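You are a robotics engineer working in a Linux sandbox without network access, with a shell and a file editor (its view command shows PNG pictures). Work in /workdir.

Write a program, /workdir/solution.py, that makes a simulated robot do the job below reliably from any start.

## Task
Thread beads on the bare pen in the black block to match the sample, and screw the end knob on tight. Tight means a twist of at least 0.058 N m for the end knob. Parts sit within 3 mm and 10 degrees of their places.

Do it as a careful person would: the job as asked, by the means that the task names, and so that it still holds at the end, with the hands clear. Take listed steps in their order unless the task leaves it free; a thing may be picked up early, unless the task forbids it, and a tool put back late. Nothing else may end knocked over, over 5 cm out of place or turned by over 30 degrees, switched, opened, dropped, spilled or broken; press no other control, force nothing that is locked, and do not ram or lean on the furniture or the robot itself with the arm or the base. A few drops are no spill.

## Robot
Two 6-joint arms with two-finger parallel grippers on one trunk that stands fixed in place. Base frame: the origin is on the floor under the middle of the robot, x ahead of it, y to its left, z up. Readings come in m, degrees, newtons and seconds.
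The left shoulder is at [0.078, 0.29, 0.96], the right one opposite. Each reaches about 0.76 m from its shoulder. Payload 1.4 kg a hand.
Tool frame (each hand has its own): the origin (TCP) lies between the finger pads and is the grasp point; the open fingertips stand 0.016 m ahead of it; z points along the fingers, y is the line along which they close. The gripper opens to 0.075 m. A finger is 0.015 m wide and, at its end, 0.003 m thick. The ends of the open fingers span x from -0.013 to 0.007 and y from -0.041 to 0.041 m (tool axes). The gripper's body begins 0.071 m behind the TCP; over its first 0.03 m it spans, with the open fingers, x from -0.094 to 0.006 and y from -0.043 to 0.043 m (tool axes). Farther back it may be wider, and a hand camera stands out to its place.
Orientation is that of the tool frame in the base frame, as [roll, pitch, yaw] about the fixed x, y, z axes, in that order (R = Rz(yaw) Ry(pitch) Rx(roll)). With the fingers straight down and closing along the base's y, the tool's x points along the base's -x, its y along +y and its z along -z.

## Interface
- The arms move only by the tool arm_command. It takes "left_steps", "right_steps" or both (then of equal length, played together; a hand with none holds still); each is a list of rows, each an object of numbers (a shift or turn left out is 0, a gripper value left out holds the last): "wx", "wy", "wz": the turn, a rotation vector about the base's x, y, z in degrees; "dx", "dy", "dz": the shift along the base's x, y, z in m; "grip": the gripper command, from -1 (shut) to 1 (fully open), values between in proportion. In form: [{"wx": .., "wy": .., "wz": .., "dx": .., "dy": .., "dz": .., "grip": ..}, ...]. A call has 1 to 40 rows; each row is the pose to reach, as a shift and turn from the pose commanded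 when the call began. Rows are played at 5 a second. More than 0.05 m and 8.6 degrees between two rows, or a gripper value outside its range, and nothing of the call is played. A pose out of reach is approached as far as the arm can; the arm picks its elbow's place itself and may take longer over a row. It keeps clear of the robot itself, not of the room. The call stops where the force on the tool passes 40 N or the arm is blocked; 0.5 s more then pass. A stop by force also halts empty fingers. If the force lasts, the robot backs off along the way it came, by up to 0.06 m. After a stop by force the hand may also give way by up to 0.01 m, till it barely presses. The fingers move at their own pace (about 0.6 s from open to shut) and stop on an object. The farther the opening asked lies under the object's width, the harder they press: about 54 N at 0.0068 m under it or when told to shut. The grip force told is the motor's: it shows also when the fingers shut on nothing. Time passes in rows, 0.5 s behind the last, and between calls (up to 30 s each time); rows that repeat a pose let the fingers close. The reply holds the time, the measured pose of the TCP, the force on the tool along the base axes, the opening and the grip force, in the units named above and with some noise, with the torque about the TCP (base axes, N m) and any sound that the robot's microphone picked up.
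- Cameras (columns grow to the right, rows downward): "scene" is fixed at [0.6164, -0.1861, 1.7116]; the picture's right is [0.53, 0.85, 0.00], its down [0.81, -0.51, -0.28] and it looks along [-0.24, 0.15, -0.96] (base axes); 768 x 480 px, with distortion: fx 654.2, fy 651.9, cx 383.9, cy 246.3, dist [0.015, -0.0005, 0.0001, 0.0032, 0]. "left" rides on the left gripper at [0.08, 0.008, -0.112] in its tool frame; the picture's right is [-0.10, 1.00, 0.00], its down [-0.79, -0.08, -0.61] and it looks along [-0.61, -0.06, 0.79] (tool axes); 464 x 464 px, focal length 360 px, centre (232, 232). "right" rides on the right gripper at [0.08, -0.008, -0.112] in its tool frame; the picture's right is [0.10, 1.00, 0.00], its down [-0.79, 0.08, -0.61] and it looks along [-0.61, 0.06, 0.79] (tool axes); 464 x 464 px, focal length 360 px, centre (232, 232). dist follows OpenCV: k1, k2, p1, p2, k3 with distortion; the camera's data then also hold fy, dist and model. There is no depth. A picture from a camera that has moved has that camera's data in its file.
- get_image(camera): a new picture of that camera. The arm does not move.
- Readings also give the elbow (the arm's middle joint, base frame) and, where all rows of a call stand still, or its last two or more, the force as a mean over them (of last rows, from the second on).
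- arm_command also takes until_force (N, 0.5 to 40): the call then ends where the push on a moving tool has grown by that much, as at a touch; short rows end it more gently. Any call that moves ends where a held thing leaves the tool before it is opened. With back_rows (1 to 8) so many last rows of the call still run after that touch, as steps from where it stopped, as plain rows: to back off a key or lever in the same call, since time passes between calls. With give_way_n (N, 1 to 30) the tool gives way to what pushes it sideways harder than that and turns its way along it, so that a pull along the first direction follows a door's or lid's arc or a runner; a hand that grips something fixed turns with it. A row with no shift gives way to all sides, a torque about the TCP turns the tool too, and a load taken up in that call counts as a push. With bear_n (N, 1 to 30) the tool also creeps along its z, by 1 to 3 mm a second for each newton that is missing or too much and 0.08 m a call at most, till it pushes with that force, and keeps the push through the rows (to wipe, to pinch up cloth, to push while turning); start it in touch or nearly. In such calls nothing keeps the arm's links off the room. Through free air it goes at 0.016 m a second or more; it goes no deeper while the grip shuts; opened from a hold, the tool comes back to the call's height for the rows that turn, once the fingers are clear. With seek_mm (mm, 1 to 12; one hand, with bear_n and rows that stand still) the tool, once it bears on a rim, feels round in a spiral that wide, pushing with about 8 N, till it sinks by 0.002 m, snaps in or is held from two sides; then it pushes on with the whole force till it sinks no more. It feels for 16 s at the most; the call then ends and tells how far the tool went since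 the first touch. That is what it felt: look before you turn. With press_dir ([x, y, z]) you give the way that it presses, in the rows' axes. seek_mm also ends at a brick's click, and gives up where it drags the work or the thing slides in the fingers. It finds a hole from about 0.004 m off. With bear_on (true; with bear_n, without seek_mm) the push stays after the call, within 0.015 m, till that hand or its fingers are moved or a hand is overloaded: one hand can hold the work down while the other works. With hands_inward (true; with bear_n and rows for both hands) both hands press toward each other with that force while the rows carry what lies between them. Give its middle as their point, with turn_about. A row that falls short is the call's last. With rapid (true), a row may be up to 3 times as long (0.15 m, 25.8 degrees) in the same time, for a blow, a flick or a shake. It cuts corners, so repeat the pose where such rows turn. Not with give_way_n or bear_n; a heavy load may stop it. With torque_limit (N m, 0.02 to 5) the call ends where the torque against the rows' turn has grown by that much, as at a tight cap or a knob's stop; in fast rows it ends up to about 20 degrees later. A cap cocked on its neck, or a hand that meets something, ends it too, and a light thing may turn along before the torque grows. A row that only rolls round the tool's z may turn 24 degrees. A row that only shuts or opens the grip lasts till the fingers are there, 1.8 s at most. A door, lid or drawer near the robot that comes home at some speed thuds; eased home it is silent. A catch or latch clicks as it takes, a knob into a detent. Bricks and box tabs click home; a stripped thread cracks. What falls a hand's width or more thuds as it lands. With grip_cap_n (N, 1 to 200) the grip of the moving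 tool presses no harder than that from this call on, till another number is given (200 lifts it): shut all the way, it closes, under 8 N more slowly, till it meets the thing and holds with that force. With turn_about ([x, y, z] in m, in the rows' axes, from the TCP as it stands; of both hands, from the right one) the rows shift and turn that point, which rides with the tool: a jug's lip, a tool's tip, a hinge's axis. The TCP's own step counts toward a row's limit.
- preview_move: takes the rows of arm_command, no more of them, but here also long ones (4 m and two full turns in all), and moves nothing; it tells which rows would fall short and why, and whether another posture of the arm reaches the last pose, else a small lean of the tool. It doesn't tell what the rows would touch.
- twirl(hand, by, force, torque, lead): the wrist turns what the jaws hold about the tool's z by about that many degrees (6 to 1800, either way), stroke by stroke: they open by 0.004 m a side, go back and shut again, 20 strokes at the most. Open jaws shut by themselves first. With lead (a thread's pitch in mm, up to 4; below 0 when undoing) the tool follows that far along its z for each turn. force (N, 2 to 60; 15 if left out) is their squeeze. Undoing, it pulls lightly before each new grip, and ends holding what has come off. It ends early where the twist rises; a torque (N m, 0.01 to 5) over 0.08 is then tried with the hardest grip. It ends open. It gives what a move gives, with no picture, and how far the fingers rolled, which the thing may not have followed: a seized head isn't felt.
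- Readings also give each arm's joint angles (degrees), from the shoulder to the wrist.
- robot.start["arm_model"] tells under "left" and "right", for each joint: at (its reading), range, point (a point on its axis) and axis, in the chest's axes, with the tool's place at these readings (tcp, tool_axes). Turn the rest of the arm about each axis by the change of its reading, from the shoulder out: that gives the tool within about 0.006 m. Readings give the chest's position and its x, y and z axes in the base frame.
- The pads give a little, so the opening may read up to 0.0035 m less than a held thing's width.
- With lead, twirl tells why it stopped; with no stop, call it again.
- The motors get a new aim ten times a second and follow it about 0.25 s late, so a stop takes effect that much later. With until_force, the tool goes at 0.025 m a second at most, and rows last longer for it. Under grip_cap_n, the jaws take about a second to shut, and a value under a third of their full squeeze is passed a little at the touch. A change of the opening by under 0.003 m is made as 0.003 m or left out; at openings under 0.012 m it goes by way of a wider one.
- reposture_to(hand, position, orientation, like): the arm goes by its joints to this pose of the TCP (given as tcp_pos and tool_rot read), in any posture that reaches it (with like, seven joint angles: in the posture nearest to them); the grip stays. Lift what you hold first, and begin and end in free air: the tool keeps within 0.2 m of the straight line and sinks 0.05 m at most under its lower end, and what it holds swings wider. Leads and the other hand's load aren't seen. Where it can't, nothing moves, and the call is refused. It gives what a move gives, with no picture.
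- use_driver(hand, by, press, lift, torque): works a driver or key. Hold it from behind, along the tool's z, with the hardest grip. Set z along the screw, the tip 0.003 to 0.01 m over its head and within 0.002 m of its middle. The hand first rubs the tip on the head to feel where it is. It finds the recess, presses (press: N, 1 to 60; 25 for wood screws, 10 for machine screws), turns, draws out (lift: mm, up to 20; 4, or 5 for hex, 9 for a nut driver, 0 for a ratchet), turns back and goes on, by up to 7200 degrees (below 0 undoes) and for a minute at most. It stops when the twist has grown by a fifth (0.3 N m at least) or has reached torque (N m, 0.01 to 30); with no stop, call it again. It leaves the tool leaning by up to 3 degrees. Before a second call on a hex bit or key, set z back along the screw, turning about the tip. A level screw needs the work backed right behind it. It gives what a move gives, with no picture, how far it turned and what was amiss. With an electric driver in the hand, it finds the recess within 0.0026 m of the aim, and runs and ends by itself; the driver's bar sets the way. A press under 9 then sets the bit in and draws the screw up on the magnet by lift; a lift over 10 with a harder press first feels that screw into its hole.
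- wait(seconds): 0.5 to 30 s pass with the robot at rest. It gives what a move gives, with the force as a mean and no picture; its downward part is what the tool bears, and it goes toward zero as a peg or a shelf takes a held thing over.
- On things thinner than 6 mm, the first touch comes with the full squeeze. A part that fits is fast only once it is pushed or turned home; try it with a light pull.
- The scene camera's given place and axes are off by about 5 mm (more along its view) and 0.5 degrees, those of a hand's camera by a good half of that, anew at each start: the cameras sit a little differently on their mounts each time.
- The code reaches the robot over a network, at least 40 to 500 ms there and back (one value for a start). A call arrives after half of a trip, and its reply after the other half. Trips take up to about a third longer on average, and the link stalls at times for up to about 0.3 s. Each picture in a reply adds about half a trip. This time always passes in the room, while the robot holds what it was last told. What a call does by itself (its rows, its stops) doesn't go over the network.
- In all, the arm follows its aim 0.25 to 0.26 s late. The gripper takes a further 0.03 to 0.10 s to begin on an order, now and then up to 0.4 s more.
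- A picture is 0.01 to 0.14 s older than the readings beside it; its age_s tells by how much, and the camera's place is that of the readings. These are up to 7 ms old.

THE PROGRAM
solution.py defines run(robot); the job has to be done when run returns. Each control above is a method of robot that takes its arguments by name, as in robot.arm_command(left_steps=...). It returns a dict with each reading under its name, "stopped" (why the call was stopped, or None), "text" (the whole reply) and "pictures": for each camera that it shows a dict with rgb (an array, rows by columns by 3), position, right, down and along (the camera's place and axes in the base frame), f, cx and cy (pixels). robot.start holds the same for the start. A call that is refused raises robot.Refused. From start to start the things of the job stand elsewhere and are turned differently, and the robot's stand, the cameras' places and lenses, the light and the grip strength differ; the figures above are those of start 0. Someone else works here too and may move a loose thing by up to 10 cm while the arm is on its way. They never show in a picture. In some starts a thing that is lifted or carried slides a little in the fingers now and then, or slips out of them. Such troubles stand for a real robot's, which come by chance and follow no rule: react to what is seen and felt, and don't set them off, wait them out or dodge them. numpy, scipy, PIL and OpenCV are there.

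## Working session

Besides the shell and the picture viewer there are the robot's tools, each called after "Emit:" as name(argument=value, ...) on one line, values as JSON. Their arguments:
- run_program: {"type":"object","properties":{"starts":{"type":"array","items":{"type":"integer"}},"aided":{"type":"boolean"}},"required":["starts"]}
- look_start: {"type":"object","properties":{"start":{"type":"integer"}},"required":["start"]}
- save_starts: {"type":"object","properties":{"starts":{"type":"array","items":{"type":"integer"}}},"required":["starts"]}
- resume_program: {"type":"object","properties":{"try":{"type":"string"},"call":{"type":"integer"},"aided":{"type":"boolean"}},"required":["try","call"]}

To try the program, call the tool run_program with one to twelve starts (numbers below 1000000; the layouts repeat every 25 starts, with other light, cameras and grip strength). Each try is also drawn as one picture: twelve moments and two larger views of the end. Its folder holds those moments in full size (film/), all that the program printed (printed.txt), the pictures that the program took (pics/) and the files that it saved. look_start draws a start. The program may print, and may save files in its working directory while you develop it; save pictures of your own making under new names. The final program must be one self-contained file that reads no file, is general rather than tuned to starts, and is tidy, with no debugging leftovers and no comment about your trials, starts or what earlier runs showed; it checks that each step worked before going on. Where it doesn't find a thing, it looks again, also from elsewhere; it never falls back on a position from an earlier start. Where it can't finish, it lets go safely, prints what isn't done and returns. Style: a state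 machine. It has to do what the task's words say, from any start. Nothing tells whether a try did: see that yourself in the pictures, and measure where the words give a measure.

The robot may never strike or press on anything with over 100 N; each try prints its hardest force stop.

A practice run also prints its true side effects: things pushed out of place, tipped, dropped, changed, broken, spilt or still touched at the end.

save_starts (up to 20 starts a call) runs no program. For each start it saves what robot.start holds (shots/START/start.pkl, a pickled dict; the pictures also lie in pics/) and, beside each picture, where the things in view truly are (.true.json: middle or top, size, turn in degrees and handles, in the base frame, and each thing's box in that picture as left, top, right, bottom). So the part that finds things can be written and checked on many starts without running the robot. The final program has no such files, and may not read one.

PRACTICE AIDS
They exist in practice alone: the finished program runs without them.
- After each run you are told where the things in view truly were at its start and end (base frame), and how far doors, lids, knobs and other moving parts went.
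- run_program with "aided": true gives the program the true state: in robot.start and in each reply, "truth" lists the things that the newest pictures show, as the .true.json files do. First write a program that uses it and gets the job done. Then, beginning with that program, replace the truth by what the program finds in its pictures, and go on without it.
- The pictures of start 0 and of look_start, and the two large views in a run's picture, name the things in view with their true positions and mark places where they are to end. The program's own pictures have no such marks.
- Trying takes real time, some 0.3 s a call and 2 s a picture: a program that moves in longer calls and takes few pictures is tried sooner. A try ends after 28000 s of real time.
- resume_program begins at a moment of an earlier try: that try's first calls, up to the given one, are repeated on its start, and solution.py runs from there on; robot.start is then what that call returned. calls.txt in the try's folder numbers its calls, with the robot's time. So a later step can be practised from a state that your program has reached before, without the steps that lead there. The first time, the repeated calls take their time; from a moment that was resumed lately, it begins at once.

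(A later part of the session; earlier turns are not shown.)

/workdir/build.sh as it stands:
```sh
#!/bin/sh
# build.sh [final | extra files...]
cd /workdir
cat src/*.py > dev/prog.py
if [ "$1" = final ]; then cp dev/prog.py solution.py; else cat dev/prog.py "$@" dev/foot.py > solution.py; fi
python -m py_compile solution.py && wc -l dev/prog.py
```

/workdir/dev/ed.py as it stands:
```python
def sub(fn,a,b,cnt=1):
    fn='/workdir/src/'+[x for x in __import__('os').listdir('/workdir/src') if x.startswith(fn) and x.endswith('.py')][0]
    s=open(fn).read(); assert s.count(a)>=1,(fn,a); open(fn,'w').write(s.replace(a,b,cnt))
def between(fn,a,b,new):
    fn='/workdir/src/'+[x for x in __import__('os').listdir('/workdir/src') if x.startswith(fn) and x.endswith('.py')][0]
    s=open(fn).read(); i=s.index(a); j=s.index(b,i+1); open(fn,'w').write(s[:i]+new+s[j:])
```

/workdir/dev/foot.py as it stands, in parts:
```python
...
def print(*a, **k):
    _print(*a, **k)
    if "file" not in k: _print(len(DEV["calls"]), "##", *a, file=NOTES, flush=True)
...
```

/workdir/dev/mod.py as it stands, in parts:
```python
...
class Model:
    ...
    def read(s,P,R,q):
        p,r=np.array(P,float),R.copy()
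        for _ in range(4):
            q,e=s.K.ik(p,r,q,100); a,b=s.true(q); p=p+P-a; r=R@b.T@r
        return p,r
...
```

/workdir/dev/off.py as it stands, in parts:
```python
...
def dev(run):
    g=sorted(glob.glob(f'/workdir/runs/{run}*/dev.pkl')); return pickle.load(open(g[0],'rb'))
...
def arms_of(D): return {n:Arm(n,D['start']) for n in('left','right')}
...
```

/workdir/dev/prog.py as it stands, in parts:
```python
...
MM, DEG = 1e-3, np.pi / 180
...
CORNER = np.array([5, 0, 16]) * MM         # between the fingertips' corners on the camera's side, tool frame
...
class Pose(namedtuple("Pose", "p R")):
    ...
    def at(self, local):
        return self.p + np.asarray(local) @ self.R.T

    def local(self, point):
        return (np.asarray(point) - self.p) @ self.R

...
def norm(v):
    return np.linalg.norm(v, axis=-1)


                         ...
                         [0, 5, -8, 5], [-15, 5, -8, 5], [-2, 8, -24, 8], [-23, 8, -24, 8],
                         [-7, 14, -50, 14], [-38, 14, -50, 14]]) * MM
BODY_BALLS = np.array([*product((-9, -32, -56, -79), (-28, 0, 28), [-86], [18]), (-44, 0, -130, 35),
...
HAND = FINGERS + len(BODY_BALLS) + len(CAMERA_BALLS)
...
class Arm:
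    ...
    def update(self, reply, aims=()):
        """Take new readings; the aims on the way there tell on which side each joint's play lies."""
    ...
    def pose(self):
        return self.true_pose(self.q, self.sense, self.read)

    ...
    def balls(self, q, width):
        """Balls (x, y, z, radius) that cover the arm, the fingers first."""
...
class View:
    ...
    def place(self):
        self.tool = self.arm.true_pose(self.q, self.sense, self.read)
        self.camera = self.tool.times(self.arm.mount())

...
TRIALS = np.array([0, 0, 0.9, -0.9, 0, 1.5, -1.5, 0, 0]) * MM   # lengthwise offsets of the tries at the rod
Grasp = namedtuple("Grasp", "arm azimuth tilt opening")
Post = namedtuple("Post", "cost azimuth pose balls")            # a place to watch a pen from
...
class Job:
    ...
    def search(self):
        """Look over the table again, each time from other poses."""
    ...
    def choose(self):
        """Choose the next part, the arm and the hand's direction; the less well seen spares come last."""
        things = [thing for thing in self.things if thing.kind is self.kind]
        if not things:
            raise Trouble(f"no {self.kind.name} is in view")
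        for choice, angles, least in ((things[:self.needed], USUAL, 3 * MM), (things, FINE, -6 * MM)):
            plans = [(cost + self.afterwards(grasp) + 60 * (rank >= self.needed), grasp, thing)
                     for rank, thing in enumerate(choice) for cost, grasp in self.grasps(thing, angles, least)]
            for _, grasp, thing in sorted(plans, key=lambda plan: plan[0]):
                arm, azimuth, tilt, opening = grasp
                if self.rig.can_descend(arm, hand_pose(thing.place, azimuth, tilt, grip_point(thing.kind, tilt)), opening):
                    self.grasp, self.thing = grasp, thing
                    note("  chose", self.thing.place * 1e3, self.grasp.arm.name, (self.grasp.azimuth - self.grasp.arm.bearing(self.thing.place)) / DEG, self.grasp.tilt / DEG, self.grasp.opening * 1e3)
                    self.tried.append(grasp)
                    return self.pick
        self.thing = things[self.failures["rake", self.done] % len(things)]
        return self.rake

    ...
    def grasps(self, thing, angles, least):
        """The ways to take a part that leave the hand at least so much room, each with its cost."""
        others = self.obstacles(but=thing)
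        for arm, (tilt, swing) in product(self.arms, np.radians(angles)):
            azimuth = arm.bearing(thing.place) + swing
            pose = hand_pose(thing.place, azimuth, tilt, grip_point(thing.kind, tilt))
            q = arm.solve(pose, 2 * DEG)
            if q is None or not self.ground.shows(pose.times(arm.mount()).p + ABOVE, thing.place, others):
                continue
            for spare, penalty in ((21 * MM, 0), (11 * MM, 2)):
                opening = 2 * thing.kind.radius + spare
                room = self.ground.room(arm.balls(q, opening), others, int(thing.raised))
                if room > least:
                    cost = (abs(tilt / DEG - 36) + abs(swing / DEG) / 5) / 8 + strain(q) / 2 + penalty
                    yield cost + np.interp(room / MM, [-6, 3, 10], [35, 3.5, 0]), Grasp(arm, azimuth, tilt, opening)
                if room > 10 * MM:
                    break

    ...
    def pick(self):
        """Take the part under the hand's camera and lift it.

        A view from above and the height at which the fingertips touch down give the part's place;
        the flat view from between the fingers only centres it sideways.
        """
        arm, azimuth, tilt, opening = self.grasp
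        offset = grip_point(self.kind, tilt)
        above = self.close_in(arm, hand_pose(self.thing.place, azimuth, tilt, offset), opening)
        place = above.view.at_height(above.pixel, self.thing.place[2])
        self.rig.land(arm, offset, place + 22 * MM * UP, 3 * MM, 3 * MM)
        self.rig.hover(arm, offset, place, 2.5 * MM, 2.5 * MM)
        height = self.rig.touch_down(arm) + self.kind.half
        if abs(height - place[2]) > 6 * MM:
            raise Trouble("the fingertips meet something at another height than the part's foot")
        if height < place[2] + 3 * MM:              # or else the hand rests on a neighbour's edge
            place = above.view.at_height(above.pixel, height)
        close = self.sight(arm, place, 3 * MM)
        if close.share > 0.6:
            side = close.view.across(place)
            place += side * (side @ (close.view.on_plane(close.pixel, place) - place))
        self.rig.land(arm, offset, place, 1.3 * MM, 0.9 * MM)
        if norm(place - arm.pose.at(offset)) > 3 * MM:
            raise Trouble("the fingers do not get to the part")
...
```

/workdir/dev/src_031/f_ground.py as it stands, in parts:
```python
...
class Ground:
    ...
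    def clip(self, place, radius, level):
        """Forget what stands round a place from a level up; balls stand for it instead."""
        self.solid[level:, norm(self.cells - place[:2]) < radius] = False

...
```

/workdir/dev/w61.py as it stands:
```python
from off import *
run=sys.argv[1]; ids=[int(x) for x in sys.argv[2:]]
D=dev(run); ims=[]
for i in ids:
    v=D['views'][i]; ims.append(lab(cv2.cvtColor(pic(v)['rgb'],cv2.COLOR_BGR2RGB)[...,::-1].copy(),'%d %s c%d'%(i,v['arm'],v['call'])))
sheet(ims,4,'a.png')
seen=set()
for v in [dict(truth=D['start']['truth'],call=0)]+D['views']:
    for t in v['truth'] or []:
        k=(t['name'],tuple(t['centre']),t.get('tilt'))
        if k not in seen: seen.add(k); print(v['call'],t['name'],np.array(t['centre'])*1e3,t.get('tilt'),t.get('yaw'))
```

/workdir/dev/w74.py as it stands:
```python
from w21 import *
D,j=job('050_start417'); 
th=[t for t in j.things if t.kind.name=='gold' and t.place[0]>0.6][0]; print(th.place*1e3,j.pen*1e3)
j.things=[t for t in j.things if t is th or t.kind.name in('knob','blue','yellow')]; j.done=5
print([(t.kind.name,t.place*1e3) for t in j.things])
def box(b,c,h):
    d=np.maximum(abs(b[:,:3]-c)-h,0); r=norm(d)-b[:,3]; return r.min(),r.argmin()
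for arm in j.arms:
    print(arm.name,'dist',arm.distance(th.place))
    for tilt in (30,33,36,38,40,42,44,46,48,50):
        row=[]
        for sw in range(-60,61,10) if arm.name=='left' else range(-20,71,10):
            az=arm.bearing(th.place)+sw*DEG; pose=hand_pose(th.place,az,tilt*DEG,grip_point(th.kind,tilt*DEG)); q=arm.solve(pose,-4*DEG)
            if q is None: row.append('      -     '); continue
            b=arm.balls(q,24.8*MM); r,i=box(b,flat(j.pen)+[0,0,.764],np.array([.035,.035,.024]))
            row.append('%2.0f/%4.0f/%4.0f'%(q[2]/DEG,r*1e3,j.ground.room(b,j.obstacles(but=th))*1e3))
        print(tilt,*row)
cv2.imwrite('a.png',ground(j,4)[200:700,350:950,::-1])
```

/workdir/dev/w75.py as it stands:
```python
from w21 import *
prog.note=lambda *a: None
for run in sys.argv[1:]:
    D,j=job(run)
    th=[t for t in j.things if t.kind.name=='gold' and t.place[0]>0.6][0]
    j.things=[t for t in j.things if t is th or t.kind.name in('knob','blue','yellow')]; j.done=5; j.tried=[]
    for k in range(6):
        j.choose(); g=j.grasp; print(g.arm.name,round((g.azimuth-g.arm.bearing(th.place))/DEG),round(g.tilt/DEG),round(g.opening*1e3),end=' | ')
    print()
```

```bash
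cd /workdir; awk 'f{print} /teal is on/{f=1}' runs/051_start442/notes.txt | grep -v "land" | cut -c1-150 | head -56
```

```text
243   chose [641.5  51.2 744. ] left -29.999999999999996 38.0 34.800000000000004
246   sight 76 gold [642.8  48.6 744. ] 1.00 0.15 [-0.4  4.4]
250     touch 0.37 741.1 [1.6, -0.5, 1.8]
251     touch -0.10 738.6 [-7.7, 2.8, 1.3]
252   sight 77 gold [640.4  51.6 742.6] 0.83 0.42 [-1.5 -4.9]
259 ## pick: the fingers do not get to the part
286   chose [640.9  51.2 744. ] left -29.999999999999996 38.0 34.800000000000004
290   sight 88 gold [641.1  51.4 744. ] 1.00 0.13 [ 0.7 -0.2]
294     touch -0.02 743.0 [-5.2, 2.5, 2.7]
295   sight 89 gold [634.3  61.  747. ] 0.88 0.44 [-1.3 -8. ]
302 ## pick: the fingers do not get to the part
329   chose [641.7  51.2 744. ] left -29.999999999999996 38.0 34.800000000000004
333   sight 100 gold [640.4  52.1 744. ] 1.00 0.14 [-1.1 -2.2]
338     touch 0.58 743.3 [3.9, -1.4, 2.5]
339     touch 0.70 741.3 [-0.2, -0.5, 2.2]
340     touch -0.00 739.2 [2.7, -1.0, 2.6]
341   sight 101 gold [639.5  52.6 743.2] 0.89 0.51 [-1.6 -1.6]
347 ## pick: the left arm stopped: it fell short
374   chose [641.3  51.4 744. ] right 34.99999999999999 54.0 24.800000000000004
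377   sight 112 gold [644.7  51.4 744. ] 1.00 0.56 [-7.8  0.7]
382     touch 0.99 738.9 [-5.3, -2.5, 3.3]
383     touch -0.72 738.2 [4.4, 1.5, 3.3]
384   sight 113 gold [647.4  58.6 742.2] 0.75 1.62 [0.3 0.4]
391 ## pick: the fingers do not get to the part
418   chose [641.9  51.4 744. ] left -25.0 38.0 24.800000000000004
422   sight 124 gold [641.3  52.4 744. ] 1.00 0.14 [ 0.2 -2. ]
426     touch 0.66 740.6 [-7.2, 2.2, 2.1]
427     touch 0.87 739.2 [3.1, -1.0, 2.7]
428     touch 0.28 738.6 [3.3, -0.7, 4.1]
429     touch -0.01 738.3 [-2.0, 0.9, 5.3]
430   sight 125 gold [640.6  51.5 742.3] 0.97 0.48 [-2.8 -1.3]
437 ## pick: the fingers do not get to the part
463   chose [641.7  51.5 744. ] left -29.999999999999996 38.0 24.800000000000004
467   sight 136 gold [641.6  51.9 744. ] 1.00 0.09 [ 0.5 -0.5]
470     touch 0.23 741.0 [-1.2, 0.3, 2.3]
471   sight 137 gold [637.5  56.8 745. ] 1.00 0.45 [-1.5 -4.8]
475 ## pick: the fingers do not hold the gold
503   chose [647.   46.9 744. ] right 34.99999999999999 54.0 34.800000000000004
506   sight 148 gold [648.6  46.5 744. ] 1.00 0.31 [-4.2 -0.2]
510     touch 0.74 739.4 [3.3, 1.2, 3.4]
511     touch 0.05 738.4 [-5.3, -2.1, 3.7]
512   sight 149 gold [646.   36.  742.4] 0.66 1.67 [-3.6 -2.2]
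517   thread 29.99999999999999 136.5892995760583 0.3097234353824498 0.23451839148331496
524    152 part [-0.4 -0.1  0.1] [0.3 0.1 1.4] 0.83 0.82
524   seated 150 teal [-4.7 -1.7  0.9] 0.98
524    152 rod -4.6 0.114
524   seated 151 teal [-3.2  1.2 -1.8] 0.97
524    151 rod 3.2 0.099
524   miss 5.42 [-4.2 -1.9  3.2]
530    154 part [-0.1 -0.  -0. ] [-0.1 -0.   1.3] 0.84 0.96
530   seated 150 teal [-4.7 -1.7  0.9] 0.98
530    154 rod -4.7 0.115
530   seated 153 teal [-3.2  1.3 -1.3] 1.00
530    153 rod 3.2 0.139
530   miss 0.29 [-4.2 -1.9  3.4]
531   sunk [ -5.   -2.4 -10.4]
```

```bash
cd /workdir/dev; cat x_resume.py; echo ------; cat x_exp.py; echo -----; grep -n "stroke \|twist is\|grip \[" ../runs/051_start431/notes.txt | tail -32 | cut -c1-130
```

```text
import pickle, glob
def revive(robot, run, call):
    D = pickle.load(open(glob.glob(f'/workdir/runs/{run}*/dev.pkl')[0], 'rb'))
    class R0: start = D['start']; Refused = Exception
    job = Job(R0); A = {a.name: a for a in job.arms}; V = []
    for v in D['views']:
        if 'survey' not in v['tag']: break
        a = A[v['arm']]; a.q, a.sense, a.width = v['q'], v['sense'], v['width']
        r = [c for c in D['calls'][:v['call']] if c[0] != 'get_image'][-1][2]; a.read = Pose(np.array(r[a.name + '_tcp_pos']), a.read.R)
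        p = dict(v['picture']); p['rgb'] = cv2.imdecode(p['rgb'], 1); V.append(View(a, p))
    for a in job.arms:
        v = [v for v in D['views'] if v['arm'] == a.name and v['call'] <= call][-1]
        a.errors, a.tips = v['errors'], v['tips']
        a.update([c for c in D['calls'][:call] if c[0] == 'arm_command'][-1][2])
    for v in V: v.place()
    job.update_things(V); job.order = [BEADS[i] for i in (0, 1, 2, 3, 4, 0)] + [KNOB]
    job.rig.robot = robot
    for a in job.arms: job.rig.anchor(a)
    return D, job
------
import re
RUN, CALL, PRESS, COUNT = '045_start202', 617, 10, 5
def run(robot):
    np.set_printoptions(precision=1)
    D, self = revive(robot, RUN, CALL); self.done = 7
    arm, tilt, azimuths = self.stroke_plan()
    base = np.median([D['calls'][int(m.group(1)) - 1][2][arm.name + '_ft_torque'][2] for m in map(re.compile(r'(\d+) stroke \d').match, open(f'/workdir/runs/{RUN}/notes.txt')) if m][:28])
    offset, knob = grip_point(KNOB, tilt), self.rest(-1) - 2.5 * MM * UP
    def swing(angles, lift, lead=0):
        self.rig.follow(arm, [self.rig.joints(arm, hand_pose(knob + lift * UP, angle, tilt, offset)) + lead for angle in angles])
    def block():
        T = robot.get_image(camera='scene')['truth'] + robot.get_image(camera=arm.name)['truth']
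        T = {t['name']: (np.round(np.array(t['centre']) * 1e3).tolist(), t['yaw'], t['tilt']) for t in T}
        return [T.get(n) for n in ('pen block', 'bare pen', 'end knob')]
    print(block())
    for n in range(COUNT):
        self.rig.land(arm, offset, knob, 2 * MM, 1.5 * MM)
        self.rig.grip(arm, 0)
        press = arm.push(-PRESS * UP)
        swing(azimuths[1:], -2 * MM, press)
        W = np.array([(lambda r: r[arm.name + '_contact_force'] + r[arm.name + '_ft_torque'])(robot.wait(seconds=0.5)) for _ in range(10)]).mean(0)
        print(n, (arm.pose.at(offset) - knob) * 1e3, W[:3], 'twist %.3f' % (W[5] - base), block())
        self.rig.move(arm, [arm.aim - press])
        self.rig.grip(arm, AJAR)
        swing(azimuths[::-1], 6 * MM)
-----
604:806   grip [-1.5  1.  -0.8] 12.9 14.7
605:828 ## the knob's twist is 0.000 N m
606:828 stroke 24 twist 0.033 [-0.2 -0.2 -2.6] 12.5
610:835   grip [ 0.2  1.  -0.2] 13.2 13.1
611:841 stroke 25 twist 0.000 [ 1.  -1.4 -1.6] 12.5
614:847   grip [-0.4 -0.7 -0.2] 12.9 14.2
615:853 stroke 26 twist 0.000 [ 0.4 -0.8 -2.1] 12.5
619:860   grip [ 1.5 -0.1  1.2] 13.2 15.1
620:866 stroke 27 twist -0.017 [ 0.8 -2.1 -0.3] 12.5
623:872   grip [-0.4  0.9 -1.4] 12.9 13.6
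624:878 stroke 28 twist -0.013 [ 0.1 -1.  -2.9] 12.5
629:886   grip [-0.6  1.  -0.2] 13.2 13.2
630:892 stroke 29 twist 0.013 [-0.4 -0.4 -2. ] 12.5
633:898   grip [ 1.2 -1.2  1.3] 12.9 14.1
634:904 stroke 30 twist -0.007 [ 0.8 -1.9 -0.2] 12.5
638:911   grip [ 0.6 -0.1  1. ] 13.2 14.8
639:917 stroke 31 twist 0.007 [ 0.3 -1.8 -0.5] 12.5
643:924   grip [-1.5 -0.7  0.4] 13.2 11.5
644:946 ## the knob's twist is 0.023 N m
645:946 stroke 32 twist 0.053 [ 0.3 -0.2 -1.3] 12.5
648:952   grip [-0.8 -1.7  0.4] 12.9 14.9
649:974 ## the knob's twist is 0.032 N m
650:974 stroke 33 twist 0.073 [ 1.1 -1.5 -1.4] 12.5
654:981   grip [ 1.  -0.8 -0.6] 13.2 15.0
655:1003 ## the knob's twist is 0.065 N m
656:1003 stroke 34 twist 0.100 [ 0.4 -1.3 -1.9] 12.5
659:1009   grip [-0.3  0.5 -0.8] 13.2 14.9
660:1031 ## the knob's twist is 0.081 N m
661:1031 stroke 35 twist 0.110 [ 0.5 -0.1 -2.7] 12.5
664:1037   grip [0.4 0.3 0.1] 12.9 14.1
665:1059 ## the knob's twist is 0.076 N m
666:1059 stroke 36 twist 0.158 [ 0.5 -0.3 -1.6] 12.5
```

```bash
cd /workdir/dev; cat > w76.py <<'E'
from off import *
import re
np.set_printoptions(precision=3)
S=[]
for f in sorted(glob.glob('/workdir/runs/05[01]_*/notes.txt')+glob.glob('/workdir/runs/048_*/notes.txt')):
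    L=open(f).read(); m = re.search(r'(\d+) ## the knob is on the rod', L)
    if not m or 'done: the beads' not in L: continue
    D=dev(f.split('/')[-2]); n=re.search(r'stroke (left|right)',L).group(1)
    groups=[];cur=[]
    for i,c in enumerate(D['calls']):
        if c[0]=='wait': cur.append((c[2]['clock'],c[2][n+'_ft_torque'][2]))
        elif cur: groups.append((np.array(cur),D['calls'][i-len(cur)-1][2])); cur=[]
    base=np.mean([g[:3,1].mean() for g,_ in groups[:25]])
    c0 = int(m.group(1)); last = {}; rel = []
    for v in D['views']:
        T = {t['name']: t for t in v['truth'] or []}; last.update(T)
        if v['call'] > c0 and 'end knob' in T: rel.append(T['end knob']['yaw'] - last['bare pen']['yaw'])
    over = (rel[0] - rel[-1] + 60) % 360 - 60
    g=np.array([np.r_[r[n+'_ft_torque'][2],g[:,1]]-base for g,r in groups[-2:] if len(g)==19]).mean(0); S.append(np.r_[over,g])
    print(f.split('/')[-2],over,'first4 %.3f rest %.3f'%(g[:4].mean(),g[4:].mean()),'dt %.1f'%np.diff(groups[-1][0][:,0]).mean())
S=np.array(S); print(S.mean(0)); print(np.corrcoef(S[:,0],S[:,1:5].mean(1))[0,1])
E
python w76.py | tail -38
```

```text
048_start310 117.0 first4 0.116 rest 0.077 dt 1.1
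048_start312 112.0 first4 0.115 rest 0.079 dt 1.2
048_start315 114.0 first4 0.136 rest 0.082 dt 1.1
048_start316 115.0 first4 0.110 rest 0.082 dt 1.1
048_start318 108.0 first4 0.120 rest 0.077 dt 1.2
048_start319 130.0 first4 0.177 rest 0.110 dt 1.2
048_start322 109.0 first4 0.126 rest 0.087 dt 1.1
048_start324 103.0 first4 0.109 rest 0.085 dt 1.2
048_start327 126.0 first4 0.161 rest 0.090 dt 1.2
048_start335 115.0 first4 0.119 rest 0.080 dt 1.2
050_start401 86.0 first4 0.144 rest 0.080 dt 1.3
050_start404 79.0 first4 0.141 rest 0.079 dt 1.1
050_start405 122.0 first4 0.139 rest 0.078 dt 1.2
050_start407 116.0 first4 0.121 rest 0.078 dt 1.1
050_start410 126.0 first4 0.168 rest 0.084 dt 1.2
050_start412 110.0 first4 0.117 rest 0.076 dt 1.2
050_start414 77.0 first4 0.121 rest 0.076 dt 1.1
050_start417 88.0 first4 0.127 rest 0.086 dt 1.2
050_start422 123.0 first4 0.127 rest 0.074 dt 1.4
050_start423 85.0 first4 0.142 rest 0.088 dt 1.1
050_start424 112.0 first4 0.137 rest 0.084 dt 1.3
051_start425 86.0 first4 0.115 rest 0.079 dt 1.4
051_start427 134.0 first4 0.178 rest 0.089 dt 1.2
051_start428 88.0 first4 0.075 rest 0.074 dt 1.1
051_start431 68.0 first4 0.143 rest 0.077 dt 1.4
051_start433 95.0 first4 0.108 rest 0.081 dt 1.3
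051_start434 118.0 first4 0.141 rest 0.079 dt 1.2
051_start436 128.0 first4 0.144 rest 0.078 dt 1.4
051_start438 109.0 first4 0.128 rest 0.077 dt 1.2
051_start440 102.0 first4 0.110 rest 0.078 dt 1.2
051_start441 112.0 first4 0.126 rest 0.081 dt 1.2
051_start442 73.0 first4 0.106 rest 0.077 dt 1.3
051_start445 70.0 first4 0.107 rest 0.082 dt 1.1
[104.727   0.15    0.127   0.122   0.116   0.108   0.104   0.092   0.093   0.088   0.088   0.083   0.081   0.074   0.073   0.076   0.07    0.067   0.069   0.063   0.073]
0.45607187700646246
```

```bash
cd /workdir; ls runs | grep "^04[4679]"; for r in runs/046* runs/047* runs/044*; do echo == $r; cut -c1-230 $r/printed.txt | head -9; done; grep -il "crack" runs/*/printed.txt
```

```text
044_start140
046_start202
047_start202
049_start322
== runs/046_start202
[([463.0, -39.0, 764.0], -90.0, 0), ([464.0, -39.0, 822.0], -91.0, 1), ([465.0, -39.0, 898.0], -98.0, 1)]
0 [ 1.1 -0.9 -0.9] [-3.4 -3.6  3.3] twist 0.003 [([463.0, -39.0, 764.0], -90.0, 0), ([463.0, -39.0, 822.0], -93.0, 1), ([465.0, -38.0, 898.0], -167.0, 1)]
1 [ 0.8 -1.4 -0.5] [-3.5 -3.2  4.2] twist 0.072 [([463.0, -39.0, 764.0], -91.0, 0), ([464.0, -39.0, 822.0], -94.0, 1), ([465.0, -38.0, 898.0], 124.0, 1)]
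2 [-0.1 -0.5 -0.6] [-3.9 -4.   3.7] twist 0.121 [([463.0, -38.0, 764.0], -92.0, 0), ([463.0, -38.0, 822.0], -99.0, 0), ([463.0, -38.0, 898.0], 60.0, 0)]
3 [-0.3  1.8 -1.1] [-3.1 -2.4  4.3] twist 0.027 [([460.0, -34.0, 764.0], -98.0, 0), ([461.0, -34.0, 822.0], -101.0, 1), ([462.0, -34.0, 898.0], 10.0, 1)]
4 [12.8  9.   0.4] [-0.7 -1.5  0.7] twist 0.136 [([485.0, -24.0, 765.0], -156.0, 2), ([482.0, -25.0, 823.0], -162.0, 3), ([479.0, -27.0, 899.0], -55.0, 3)]
calls 94 views 26 real 154 cpu 8 rss 340 (-1, -1) (-1, -1)
== runs/047_start202
[([463.0, -39.0, 764.0], -90.0, 0), ([464.0, -39.0, 822.0], -91.0, 1), ([465.0, -39.0, 898.0], -98.0, 1)]
Traceback (most recent call last):
  File "solution.py", line 1728, in run
    try: _run(Logged(robot))
         ~~~~^^^^^^^^^^^^^^^
  File "solution.py", line 1690, in run
    swing(azimuths[1:], -2 * MM, press)
    ~~~~~^^^^^^^^^^^^^^^^^^^^^^^^^^^^^^
  File "solution.py", line 1680, in swing
== runs/044_start140
1 {'end knob': ([441.0, -285.0, 901.0], 36.0), 'pen block': ([439.0, -284.0, 764.0], -135.0)}
9 {'end knob': ([441.0, -285.0, 900.0], -160.0), 'pen block': ([439.0, -284.0, 764.0], -135.0)}
17 {'end knob': ([441.0, -284.0, 900.0], 4.0), 'pen block': ([440.0, -284.0, 764.0], -135.0)}
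25 {'end knob': ([440.0, -284.0, 899.0], 174.0), 'pen block': ([440.0, -284.0, 764.0], -135.0)}
30 {'end knob': ([440.0, -284.0, 898.0], -174.0), 'pen block': ([440.0, -284.0, 764.0], -135.0)}
31 {'end knob': ([440.0, -284.0, 898.0], 118.0), 'pen block': ([440.0, -284.0, 764.0], -135.0)}
the knob resists with 0.056 N m
32 {'end knob': ([440.0, -283.0, 898.0], 48.0), 'pen block': ([440.0, -284.0, 764.0], -135.0)}
the knob resists with 0.117 N m
```

```bash
cd /workdir/dev; cat > w77.py <<'E'
from off import *
import re
for run in sys.argv[1:]:
    D=dev(run); L=open(f'/workdir/runs/{run}/notes.txt').read(); c0=int(re.search(r'(\d+) ## the knob is on the rod', L).group(1))
    print(run,c0,end=': ')
    for v in D['views']:
        T={t['name']:t for t in v['truth'] or []}
        if v['call']>c0-14 and 'end knob' in T and 'bare pen' in T:
            print('c%d z%.0f k%.0f p%.0f rel %.0f |'%(v['call'],T['end knob']['centre'][2]*1e3,T['end knob']['yaw'],T['bare pen']['yaw'],(T['end knob']['yaw']-T['bare pen']['yaw'])%360),end=' ')
    print()
    print('   ',' '.join(re.findall(r'stroke \d+ twist (\S+)',L)[-9:]), re.search(r'stroke (left|right).*',L).group(0))
E
python w77.py 051_start431 051_start445 051_start442 050_start414 051_start427 051_start436 050_start410 | cut -c1-420
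```

```text
051_start431 496: c488 z918 k3 p-90 rel 93 | c489 z918 k3 p-90 rel 93 | c492 z910 k2 p-90 rel 92 | c500 z901 k2 p-90 rel 92 | c1065 z898 k-73 p-97 rel 24 | c1067 z898 k-73 p-97 rel 24 | 
    -0.013 0.013 -0.007 0.007 0.053 0.073 0.100 0.110 0.158 stroke left 40.0 [ 35. -35.]
051_start445 393: c385 z917 k128 p-90 rel 218 | c386 z917 k128 p-90 rel 218 | c389 z912 k128 p-90 rel 218 | c397 z901 k128 p-90 rel 218 | c945 z898 k49 p-99 rel 148 | c947 z898 k49 p-99 rel 148 | 
    0.000 0.007 0.000 0.043 0.067 0.073 0.090 0.083 0.113 stroke left 40.0 [ 35. -35.]
051_start442 576: c563 z915 k175 p-90 rel 265 | c564 z915 k175 p-90 rel 265 | c568 z917 k175 p-90 rel 265 | c569 z917 k175 p-90 rel 265 | c572 z911 k175 p-90 rel 265 | c580 z901 k175 p-90 rel 265 | c1116 z898 k98 p-94 rel 192 | c1118 z898 k98 p-94 rel 192 | 
    -0.030 0.023 0.000 -0.013 0.067 0.053 0.113 0.077 0.120 stroke left 40.0 [ 35. -35.]
050_start414 266: c254 z917 k-140 p-90 rel 310 | c255 z917 k-140 p-90 rel 310 | c258 z916 k-140 p-90 rel 310 | c259 z916 k-140 p-90 rel 310 | c262 z907 k-140 p-90 rel 310 | c270 z901 k-140 p-90 rel 310 | c803 z898 k139 p-94 rel 233 | c805 z898 k139 p-94 rel 233 | 
    0.008 -0.020 0.005 0.033 0.060 0.067 0.087 0.103 0.118 stroke left 40.0 [ 35. -35.]
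051_start427 321: c309 z918 k-138 p-90 rel 312 | c310 z918 k-138 p-90 rel 312 | c313 z915 k-138 p-90 rel 312 | c314 z915 k-138 p-90 rel 312 | c317 z910 k-138 p-90 rel 312 | c325 z901 k-138 p-90 rel 312 | c938 z898 k82 p-96 rel 178 | c940 z898 k82 p-96 rel 178 | 
    0.077 0.067 0.100 0.098 0.113 0.103 0.090 0.153 0.170 stroke right 40.0 [ 35. -35.]
051_start436 458: c447 z919 k102 p-90 rel 192 | c448 z919 k102 p-90 rel 192 | c450 z916 k102 p-90 rel 192 | c451 z916 k102 p-90 rel 192 | c454 z912 k100 p-90 rel 190 | c463 z901 k100 p-90 rel 190 | c1126 z898 k-35 p-97 rel 62 | c1128 z898 k-35 p-97 rel 62 | 
    0.017 0.043 0.047 0.075 0.083 0.103 0.117 0.127 0.130 stroke left 40.0 [ 35. -35.]
050_start410 388: c376 z918 k-173 p-90 rel 277 | c377 z918 k-173 p-90 rel 277 | c380 z915 k-173 p-90 rel 277 | c381 z915 k-173 p-90 rel 277 | c384 z910 k-172 p-90 rel 278 | c393 z901 k-172 p-90 rel 278 | c1071 z898 k54 p-98 rel 152 | c1073 z898 k54 p-98 rel 152 | 
    0.012 0.000 0.063 0.073 0.095 0.117 0.120 0.137 0.158 stroke left 40.0 [ 35. -35.]
```

```bash
cd /workdir; awk 'f{print} /teal is on/{f=1}' runs/051_start442/notes.txt | cut -c1-110 | sed -n '1,34p;64,84p'; cd dev; python - <<'E'
from off import *
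D=dev('051_start442'); A=arms_of(D); a=A['left']; v=D['views'][77]; a.errors=v['errors']; a.tips=v['tips']
np.set_printoptions(precision=1)
for i in list(range(247,259)):
    c=D['calls'][i]
    if c[0]!='arm_command': continue
    a.update(c[2]); b=a.balls(a.q,a.width); cam=b[HAND-9:HAND]
    k=cam[:,2].argmin()
    print(i+1,a.q/DEG,a.pose.at(CORNER)*1e3,'tilt %.1f'%(np.arccos(-a.pose.R[2,2])/DEG),'cam low',cam[k,:3]*1e3,c[2]['left_contact_force'])
E
```

```text
243   chose [641.5  51.2 744. ] left -29.999999999999996 38.0 34.800000000000004
246   sight 76 gold [642.8  48.6 744. ] 1.00 0.15 [-0.4  4.4]
247     land [ 0.5  2.2 -1.6] [0.9 2.1 0. ]
248     land [-1.1  0.5 -5.6] [ 0.6 -0.1  0. ]
249     land [-0.8  0.2  0.3] [-0.9  0.2  0. ]
250     touch 0.37 741.1 [1.6, -0.5, 1.8]
251     touch -0.10 738.6 [-7.7, 2.8, 1.3]
252   sight 77 gold [640.4  51.6 742.6] 0.83 0.42 [-1.5 -4.9]
253     land [-2.2  1.1 -6.4] [-0.2  0.4  0. ]
254     land [-4.   1.5 -5.9] [-2.1  0.8  0. ]
255     land [-4.2  0.1 -6.3] [-2.2 -0.7  0. ]
256     land [-3.7  0.6 -7.5] [-1.3 -0.2  0. ]
257     land [-4.7  1.9 -7.2] [-2.4  1.1  0. ]
258     land [-4.8  0.6 -7.2] [-2.5 -0.2  0. ]
259     land [-4.6  1.2 -7.6] [-2.2  0.4  0. ]
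259 ## pick: the fingers do not get to the part
286   chose [640.9  51.2 744. ] left -29.999999999999996 38.0 34.800000000000004
290   sight 88 gold [641.1  51.4 744. ] 1.00 0.13 [ 0.7 -0.2]
291     land [ 1.2  1.  -3.5] [2.3 0.6 0. ]
292     land [0.4 1.  1.9] [-0.1  1.2  0. ]
293     land [ 0.   0.2 -2.4] [ 0.8 -0.1  0. ]
294     touch -0.02 743.0 [-5.2, 2.5, 2.7]
295   sight 89 gold [634.3  61.  747. ] 0.88 0.44 [-1.3 -8. ]
296     land [-1.7  1.  -6.3] [0.3 0.3 0. ]
297     land [-1.8  0.2 -5.5] [-0.1 -0.5  0. ]
298     land [-3.7  0.8 -4.2] [-2.4  0.4  0. ]
299     land [-4.   0.  -4.4] [-2.6 -0.5  0. ]
300     land [-3.6  0.1 -5. ] [-2.  -0.5  0. ]
301     land [-4.1  0.6 -4.6] [-2.6  0.1  0. ]
302     land [-4.8  2.1 -4.4] [-3.4  1.6  0. ]
302 ## pick: the fingers do not get to the part
329   chose [641.7  51.2 744. ] left -29.999999999999996 38.0 34.800000000000004
333   sight 100 gold [640.4  52.1 744. ] 1.00 0.14 [-1.1 -2.2]
334     land [-0.   3.2 -2.9] [0.8 2.9 0. ]
391 ## pick: the fingers do not get to the part
418   chose [641.9  51.4 744. ] left -25.0 38.0 24.800000000000004
422   sight 124 gold [641.3  52.4 744. ] 1.00 0.14 [ 0.2 -2. ]
423     land [ 0.5  3.2 -3.7] [1.5 2.9 0. ]
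424     land [-0.2 -0.5 -1.8] [ 0.4 -0.7  0. ]
425     land [ 0.1 -0.4  0.5] [-0.1 -0.3  0. ]
426     touch 0.66 740.6 [-7.2, 2.2, 2.1]
427     touch 0.87 739.2 [3.1, -1.0, 2.7]
428     touch 0.28 738.6 [3.3, -0.7, 4.1]
429     touch -0.01 738.3 [-2.0, 0.9, 5.3]
430   sight 125 gold [640.6  51.5 742.3] 0.97 0.48 [-2.8 -1.3]
431     land [-1.7  1.7 -5.3] [0.  1.1 0. ]
432     land [-1.9  0.4 -4. ] [-0.6 -0.1  0. ]
433     land [-2.5  1.3 -4.1] [-1.2  0.8  0. ]
434     land [-2.7  0.8 -3.9] [-1.5  0.3  0. ]
435     land [-1.4  0.9 -4.9] [0.2 0.3 0. ]
436     land [-3.8 -0.  -3.5] [-2.6 -0.4  0. ]
437     land [-3.   0.6 -4.4] [-1.6  0.1  0. ]
437 ## pick: the fingers do not get to the part
463   chose [641.7  51.5 744. ] left -29.999999999999996 38.0 24.800000000000004
467   sight 136 gold [641.6  51.9 744. ] 1.00 0.09 [ 0.5 -0.5]
248 [ 19.2  80.3  27.6  38.5  70.5 -25.3] [643.6  49.1 749.6] tilt 38.2 cam low [555.5 164.5 792.7] [0.1, 0.0, 1.5]
249 [ 19.   80.1  29.5  36.7  69.8 -25.3] [643.3  49.4 743.4] tilt 38.6 cam low [555.6 165.6 785.7] [-13.0, 4.6, 3.2]
250 [ 19.   80.4  29.5  35.4  69.9 -25.2] [646.9  48.3 741.9] tilt 39.3 cam low [558.2 164.2 782.1] [1.6, -0.5, 1.8]
251 [ 19.1  80.3  30.7  33.5  69.8 -25.2] [649.6  47.2 739.5] tilt 40.1 cam low [560.2 162.6 777.9] [-7.7, 2.8, 1.3]
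253 [ 19.2  75.8  38.6  29.5  70.1 -25.1] [645.5  49.1 746. ] tilt 40.5 cam low [555.4 163.5 783.8] [-7.8, 2.5, 0.9]
254 [ 19.3  75.2  40.3  27.5  70.4 -25. ] [647.6  49.3 745.5] tilt 41.1 cam low [556.2 162.8 781.8] [-6.6, 1.3, 1.4]
255 [ 19.1  74.1  42.6  25.7  70.3 -25. ] [647.2  49.2 745.9] tilt 41.6 cam low [555.9 164.2 780.9] [-8.7, 2.2, 3.4]
256 [ 19.2  72.9  45.2  23.7  70.3 -25. ] [647.   49.3 747. ] tilt 42.2 cam low [555.2 163.9 780.5] [-4.8, 1.6, 3.9]
257 [ 19.2  72.7  45.9  22.4  70.1 -24.9] [648.2  48.4 746.7] tilt 42.8 cam low [556.1 162.9 778.6] [-6.4, 1.4, 2.9]
258 [ 19.1  72.1  47.6  21.1  70.  -25. ] [647.7  48.3 746.7] tilt 43.2 cam low [555.9 164.3 777.7] [-8.6, 2.9, 5.2]
259 [ 19.1  71.5  48.7  20.   70.2 -24.9] [647.9  48.5 747.1] tilt 43.5 cam low [555.5 163.6 777.2] [-7.8, 3.3, 6.4]
```

```bash
cd /workdir/dev; cat > w78.py <<'E'
from off import *
np.set_printoptions(precision=1)
for run,vi,calls,pen in (('051_start442',77,[249,250,251,253,255,259,294,296,426,427,429,431,433,470],None),('050_start417',85,[263,264,265,267,309,311,438,440,445],None)):
    D=dev(run); A=arms_of(D); a=A['left']; v=D['views'][vi]; a.errors=v['errors']; a.tips=v['tips']
    c0=np.array([641.5-84,51.2+6,738.5+24])/1e3; h=np.array([.035,.035,.024])
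    for i in calls:
        c=D['calls'][i-1]; a.update(c[2]); b=a.balls(a.q,a.width)
        r=norm(np.maximum(abs(b[:,:3]-c0)-h,0))-b[:,3]; k=r.argmin()
        edge=np.array([c0+[.035,y,.024] for y in np.linspace(-.035,.035,8)])
        L=a.pose.local(edge)*1e3; L[:,1]=abs(L[:,1])-a.width*500
        print(i,'w%.0f'%(a.width*1e3),'room %.1f ball %d'%(r[k]*1e3,k),a.pose.at(CORNER)*1e3,L[4],L[5],L[6],L[7])
E
python w78.py; python w61.py 051_start442 77 125 137 149 >/dev/null
```

```text
249 w35 room 3.2 ball 18 [643.3  49.4 743.7] [  9.9  15.2 -43. ] [ 16.2   9.2 -48. ] [ 22.5   3.2 -53. ] [ 28.7  -2.8 -57.9]
250 w35 room 2.2 ball 18 [646.8  48.3 741.8] [ 10.1  16.9 -46.7] [ 16.3  10.9 -51.7] [ 22.6   4.9 -56.7] [ 28.8  -1.1 -61.7]
251 w35 room 1.0 ball 18 [649.6  47.2 739.5] [  9.6  18.  -50.4] [ 15.8  12.  -55.5] [ 22.    6.  -60.5] [ 28.2  -0.  -65.5]
253 w35 room 3.8 ball 18 [645.5  49.1 746. ] [ 10.3  15.7 -43.1] [ 16.5   9.6 -48.1] [ 22.7   3.6 -53.2] [ 28.9  -2.4 -58.2]
255 w35 room 2.9 ball 18 [647.1  49.1 745.9] [  9.6  16.2 -44.4] [ 15.7  10.1 -49.5] [ 21.8   4.1 -54.5] [ 28.   -2.  -59.6]
259 w35 room 1.9 ball 18 [647.9  48.5 747.1] [  8.7  15.6 -44.8] [ 14.8   9.6 -50. ] [ 20.8   3.5 -55.2] [ 26.9  -2.6 -60.4]
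294 w35 room 2.9 ball 18 [643.5  50.7 743.9] [  9.3  15.6 -42.6] [ 15.6   9.6 -47.5] [ 21.9   3.5 -52.4] [ 28.2  -2.5 -57.3]
296 w35 room 6.8 ball 16 [639.1  54.2 750.3] [  8.8  13.9 -34.4] [ 15.    7.9 -39.3] [ 21.3   1.8 -44.2] [ 27.6  -4.3 -49.1]
426 w25 room 1.5 ball 18 [644.2  56.2 741. ] [  6.8  20.7 -44.6] [ 12.6  13.9 -49.1] [ 18.4   7.1 -53.7] [ 24.2   0.4 -58.2]
427 w25 room 1.2 ball 18 [645.8  55.  739.5] [  7.1  21.  -47. ] [ 12.9  14.3 -51.6] [ 18.7   7.5 -56.1] [ 24.5   0.8 -60.7]
429 w25 room 0.9 ball 18 [645.7  53.7 739.2] [  7.6  20.1 -47.6] [ 13.4  13.4 -52.2] [ 19.3   6.6 -56.8] [ 25.1  -0.1 -61.3]
431 w25 room 4.3 ball 18 [643.4  52.8 744.6] [ 10.   17.8 -43. ] [ 15.8  11.1 -47.6] [ 21.6   4.4 -52.2] [ 27.4  -2.4 -56.7]
433 w25 room 2.6 ball 18 [644.2  52.9 743.5] [  8.7  18.  -44.5] [ 14.4  11.2 -49.1] [ 20.2   4.5 -53.7] [ 25.9  -2.3 -58.3]
470 w25 room 2.0 ball 18 [639.7  50.7 741.6] [  6.7  18.2 -42.6] [ 13.1  12.2 -47.5] [ 19.4   6.2 -52.4] [ 25.7   0.2 -57.3]
263 w34 room 2.3 ball 18 [645.5  52.  742.9] [  7.9  18.8 -43.3] [ 14.1  12.7 -48.3] [ 20.3   6.7 -53.4] [ 26.4   0.7 -58.5]
264 w34 room 1.6 ball 18 [649.   50.9 741.1] [  8.1  20.4 -46.9] [ 14.2  14.4 -52. ] [ 20.4   8.4 -57.1] [ 26.5   2.4 -62.2]
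265 w34 room 1.0 ball 18 [651.1  50.2 739.2] [  7.6  21.4 -49.8] [ 13.7  15.4 -54.9] [ 19.8   9.4 -60. ] [ 25.9   3.3 -65.2]
267 w34 room 3.6 ball 18 [646.2  51.6 746.2] [  8.4  18.1 -42.1] [ 14.6  12.  -47.2] [ 20.7   6.  -52.3] [ 26.8  -0.  -57.4]
309 w34 room 2.4 ball 18 [644.8  50.4 743.7] [  8.2  17.2 -43.3] [ 14.3  11.2 -48.4] [ 20.5   5.2 -53.6] [ 26.6  -0.8 -58.7]
311 w34 room 6.6 ball 16 [639.5  55.1 750.1] [  6.7  15.5 -34.1] [ 12.7   9.5 -39.2] [ 18.8   3.4 -44.4] [ 24.9  -2.6 -49.6]
438 w25 room 0.9 ball 18 [643.4  54.7 739.9] [  3.8  23.5 -43.4] [  9.9  17.4 -48.4] [ 16.1  11.4 -53.5] [ 22.2   5.3 -58.5]
440 w25 room 1.4 ball 18 [645.4  53.5 738.5] [  4.5  24.6 -45.7] [ 10.6  18.5 -50.8] [ 16.8  12.5 -55.9] [ 22.9   6.4 -61. ]
445 w25 room 1.6 ball 18 [644.   53.2 739.5] [  4.7  23.2 -44.6] [ 10.9  17.1 -49.7] [ 17.   11.1 -54.8] [ 23.2   5.  -59.8]
```

View /workdir/dev/a.png

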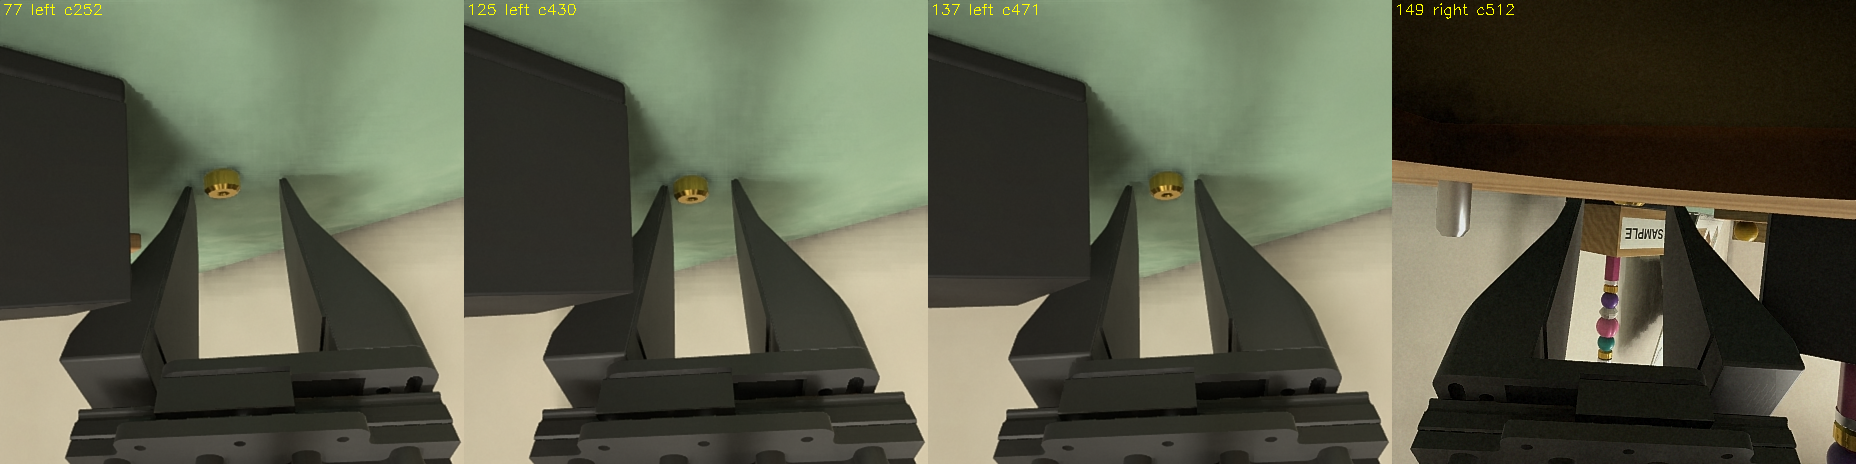

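```bash
cd /workdir/dev; cat > e29.py <<'E'
from ed import *
sub('b','''[-7, 14, -50, 14], [-38, 14, -50, 14]]) * MM''','''[-7, 14, -50, 14], [-38, 14, -50, 14], [1, 15, -36, 4], [1, 21, -48, 4]]) * MM''')
sub('g','''"arm azimuth tilt opening")''','''"arm azimuth tilt opening room")''')
sub('g','''                arm, azimuth, tilt, opening = grasp
''','''                arm, azimuth, tilt, opening, _ = grasp
''')
sub('g','''Grasp(arm, azimuth, tilt, opening)''','''Grasp(arm, azimuth, tilt, opening, room)''')
sub('g','''        arm, azimuth, tilt, opening = self.grasp
''','''        arm, azimuth, tilt, opening, room = self.grasp
''')
sub('g','''        if height < place[2] + 3 * MM:              # or else the hand rests on a neighbour's edge''','''        if height < place[2] + np.clip(room, 0, 3 * MM):        # or else the hand may rest on a neighbour''')
sub('g','''self.grasp.opening * 1e3)''','''self.grasp.opening * 1e3, "room %.1f" % (grasp.room * 1e3))''')
E
python e29.py; cd ..; ./build.sh; cd dev; python w78.py | cut -c1-50 | head -16; sed -i 's/round(g.opening\*1e3),/round(g.opening*1e3),round(g.room*1e3,1),/' w75.py; python w75.py 050_start417 048_start317 051_start442| cut -c1-200; python w74.py | sed -n 4,10p
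```

```text
1679 dev/prog.py
249 w35 room 3.2 ball 20 [643.3  49.4 743.7] [  9.
250 w35 room 2.2 ball 20 [646.8  48.3 741.8] [ 10.
251 w35 room 0.3 ball 23 [649.6  47.2 739.5] [  9.
253 w35 room 3.5 ball 22 [645.5  49.1 746. ] [ 10.
255 w35 room 2.9 ball 20 [647.1  49.1 745.9] [  9.
259 w35 room 1.9 ball 20 [647.9  48.5 747.1] [  8.
294 w35 room 2.9 ball 20 [643.5  50.7 743.9] [  9.
296 w35 room 3.0 ball 22 [639.1  54.2 750.3] [  8.
426 w25 room 1.5 ball 20 [644.2  56.2 741. ] [  6.
427 w25 room 0.8 ball 23 [645.8  55.  739.5] [  7.
429 w25 room 0.5 ball 23 [645.7  53.7 739.2] [  7.
431 w25 room 4.3 ball 20 [643.4  52.8 744.6] [ 10.
433 w25 room 2.6 ball 20 [644.2  52.9 743.5] [  8.
470 w25 room 2.0 ball 20 [639.7  50.7 741.6] [  6.
263 w34 room 2.3 ball 20 [645.5  52.  742.9] [  7.
264 w34 room 1.5 ball 23 [649.   50.9 741.1] [  8.
left -30 38 25 -2.8 | left -30 38 25 -2.8 | left -30 38 25 -2.8 | right 35 54 25 -5.0 | left -30 38 25 -2.8 | right 35 54 25 -5.0 | 
left -30 38 25 -2.6 | left -30 38 25 -2.6 | left -30 38 25 -2.6 | left -30 38 25 -2.6 | right 35 54 25 -5.8 | left -30 38 25 -2.6 | 
left -30 38 25 -2.7 | left -30 38 25 -2.7 | left -30 38 25 -2.7 | right 35 54 25 -4.8 | left -30 38 25 -2.7 | right 35 54 25 -4.8 | 
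30       -            -            -            -            -            -            -            -            -            -            -            -            -     
33       -            -            -            -            -      19/   5/   0 24/   6/  -5 20/   8/ -10       -            -            -            -            -     
36       -            -            -            -      34/   2/  -2 39/   2/  -4 41/   3/  -8 40/   4/ -15 34/   7/ -17       -            -            -            -     
38       -            -            -      32/   1/  -3 42/   0/  -3 47/   0/  -6 48/   1/ -11 47/   2/ -18 42/   5/ -21 32/   4/ -16       -            -            -     
40       -            -            -      40/  -1/  -4 48/  -1/  -4 52/  -1/  -8 54/  -1/ -14 52/   0/ -21 48/   3/ -23 40/   2/ -19 17/  -0/ -12       -            -     
42       -            -      31/  -1/  -5 46/  -2/  -5 53/  -3/  -5 57/  -3/ -10 59/  -3/ -17 57/  -2/ -25 53/   0/ -28 46/  -1/ -23 31/  -2/ -14       -            -     
44       -            -      38/  -2/  -6 51/  -4/  -7 58/  -4/  -7 62/  -5/ -12 63/  -4/ -19 62/  -4/ -28 58/  -2/ -32 51/  -3/ -26 38/  -4/ -16       -            -     
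```

```bash
cd /workdir; ./build.sh dev/x_noscrew.py; cat dev/x_noscrew.py; for r in 051_start445 051_start431 051_start434; do echo == $r; grep -B16 "## align" runs/$r/notes.txt | grep -v "land\|seated" | cut -c1-110 | tail -22; done
```

```text
1679 dev/prog.py

def screw(self): return self.finish
Job.screw = screw
== 051_start445
235     touch 0.28 740.7 [-0.1, 0.3, 4.7]
236     touch 0.03 740.2 [-2.1, 5.1, 4.8]
237   sight 69 teal [ 329.6 -158.4  747.2] 1.00 0.20 [-1.2 -3.2]
242   thread -19.999999999999996 -137.1618323426357 0.18623758273067986 0.2386156976578991
248    72 part [-0.3  0.   1.2] [-1.2  0.1 -0.2] 0.90 0.87
248    72 rod 2.2 0.065
248    71 rod -0.1 0.100
248   miss 0.23 [-0.7  0.7  6.7]
249   sunk [ 1.3 -0.2 -2. ]
249 ## align: the teal did not go onto the rod
== 051_start431
199    57 rod 1.1 0.092
199   miss 0.50 [-2.7 -3.   4.2]
208    60 part [0.4 0.1 0.2] [-0.2 -0.1  0.5] 0.95 0.68
208    60 rod -2.8 0.090
208    59 rod 0.8 0.093
208   miss 1.40 [-2.4 -3.   4.2]
208 ## align: the part does not line up with the rod
--
446    116 rod 1.3 0.095
446   miss 0.57 [-2.7 -2.4  8.9]
453    119 part [0.7 0.2 0.4] [-0.2 -0.  -0.1] 0.95 0.71
453    119 rod -2.8 0.085
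453    118 rod 1.5 0.120
453   miss 0.13 [-2.9 -2.3  8.7]
454   sunk [-3.2 -2.9 -4.8]
455   deep 10.0
456 ## align: the knob did not go onto the rod
== 051_start434
242    73 rod 1.8 0.069
242   miss 1.21 [-1.4  1.2  2.9]
251    76 part [-0.5 -0.2  0.7] [-0.6 -0.2  0.1] 1.00 0.91
251    76 rod -2.2 0.103
251    75 rod 1.5 0.066
251   miss 0.50 [-1.4  0.7  2.3]
252   sunk [ 2.   2.4 -0.6]
252 ## align: the gold did not go onto the rod
```

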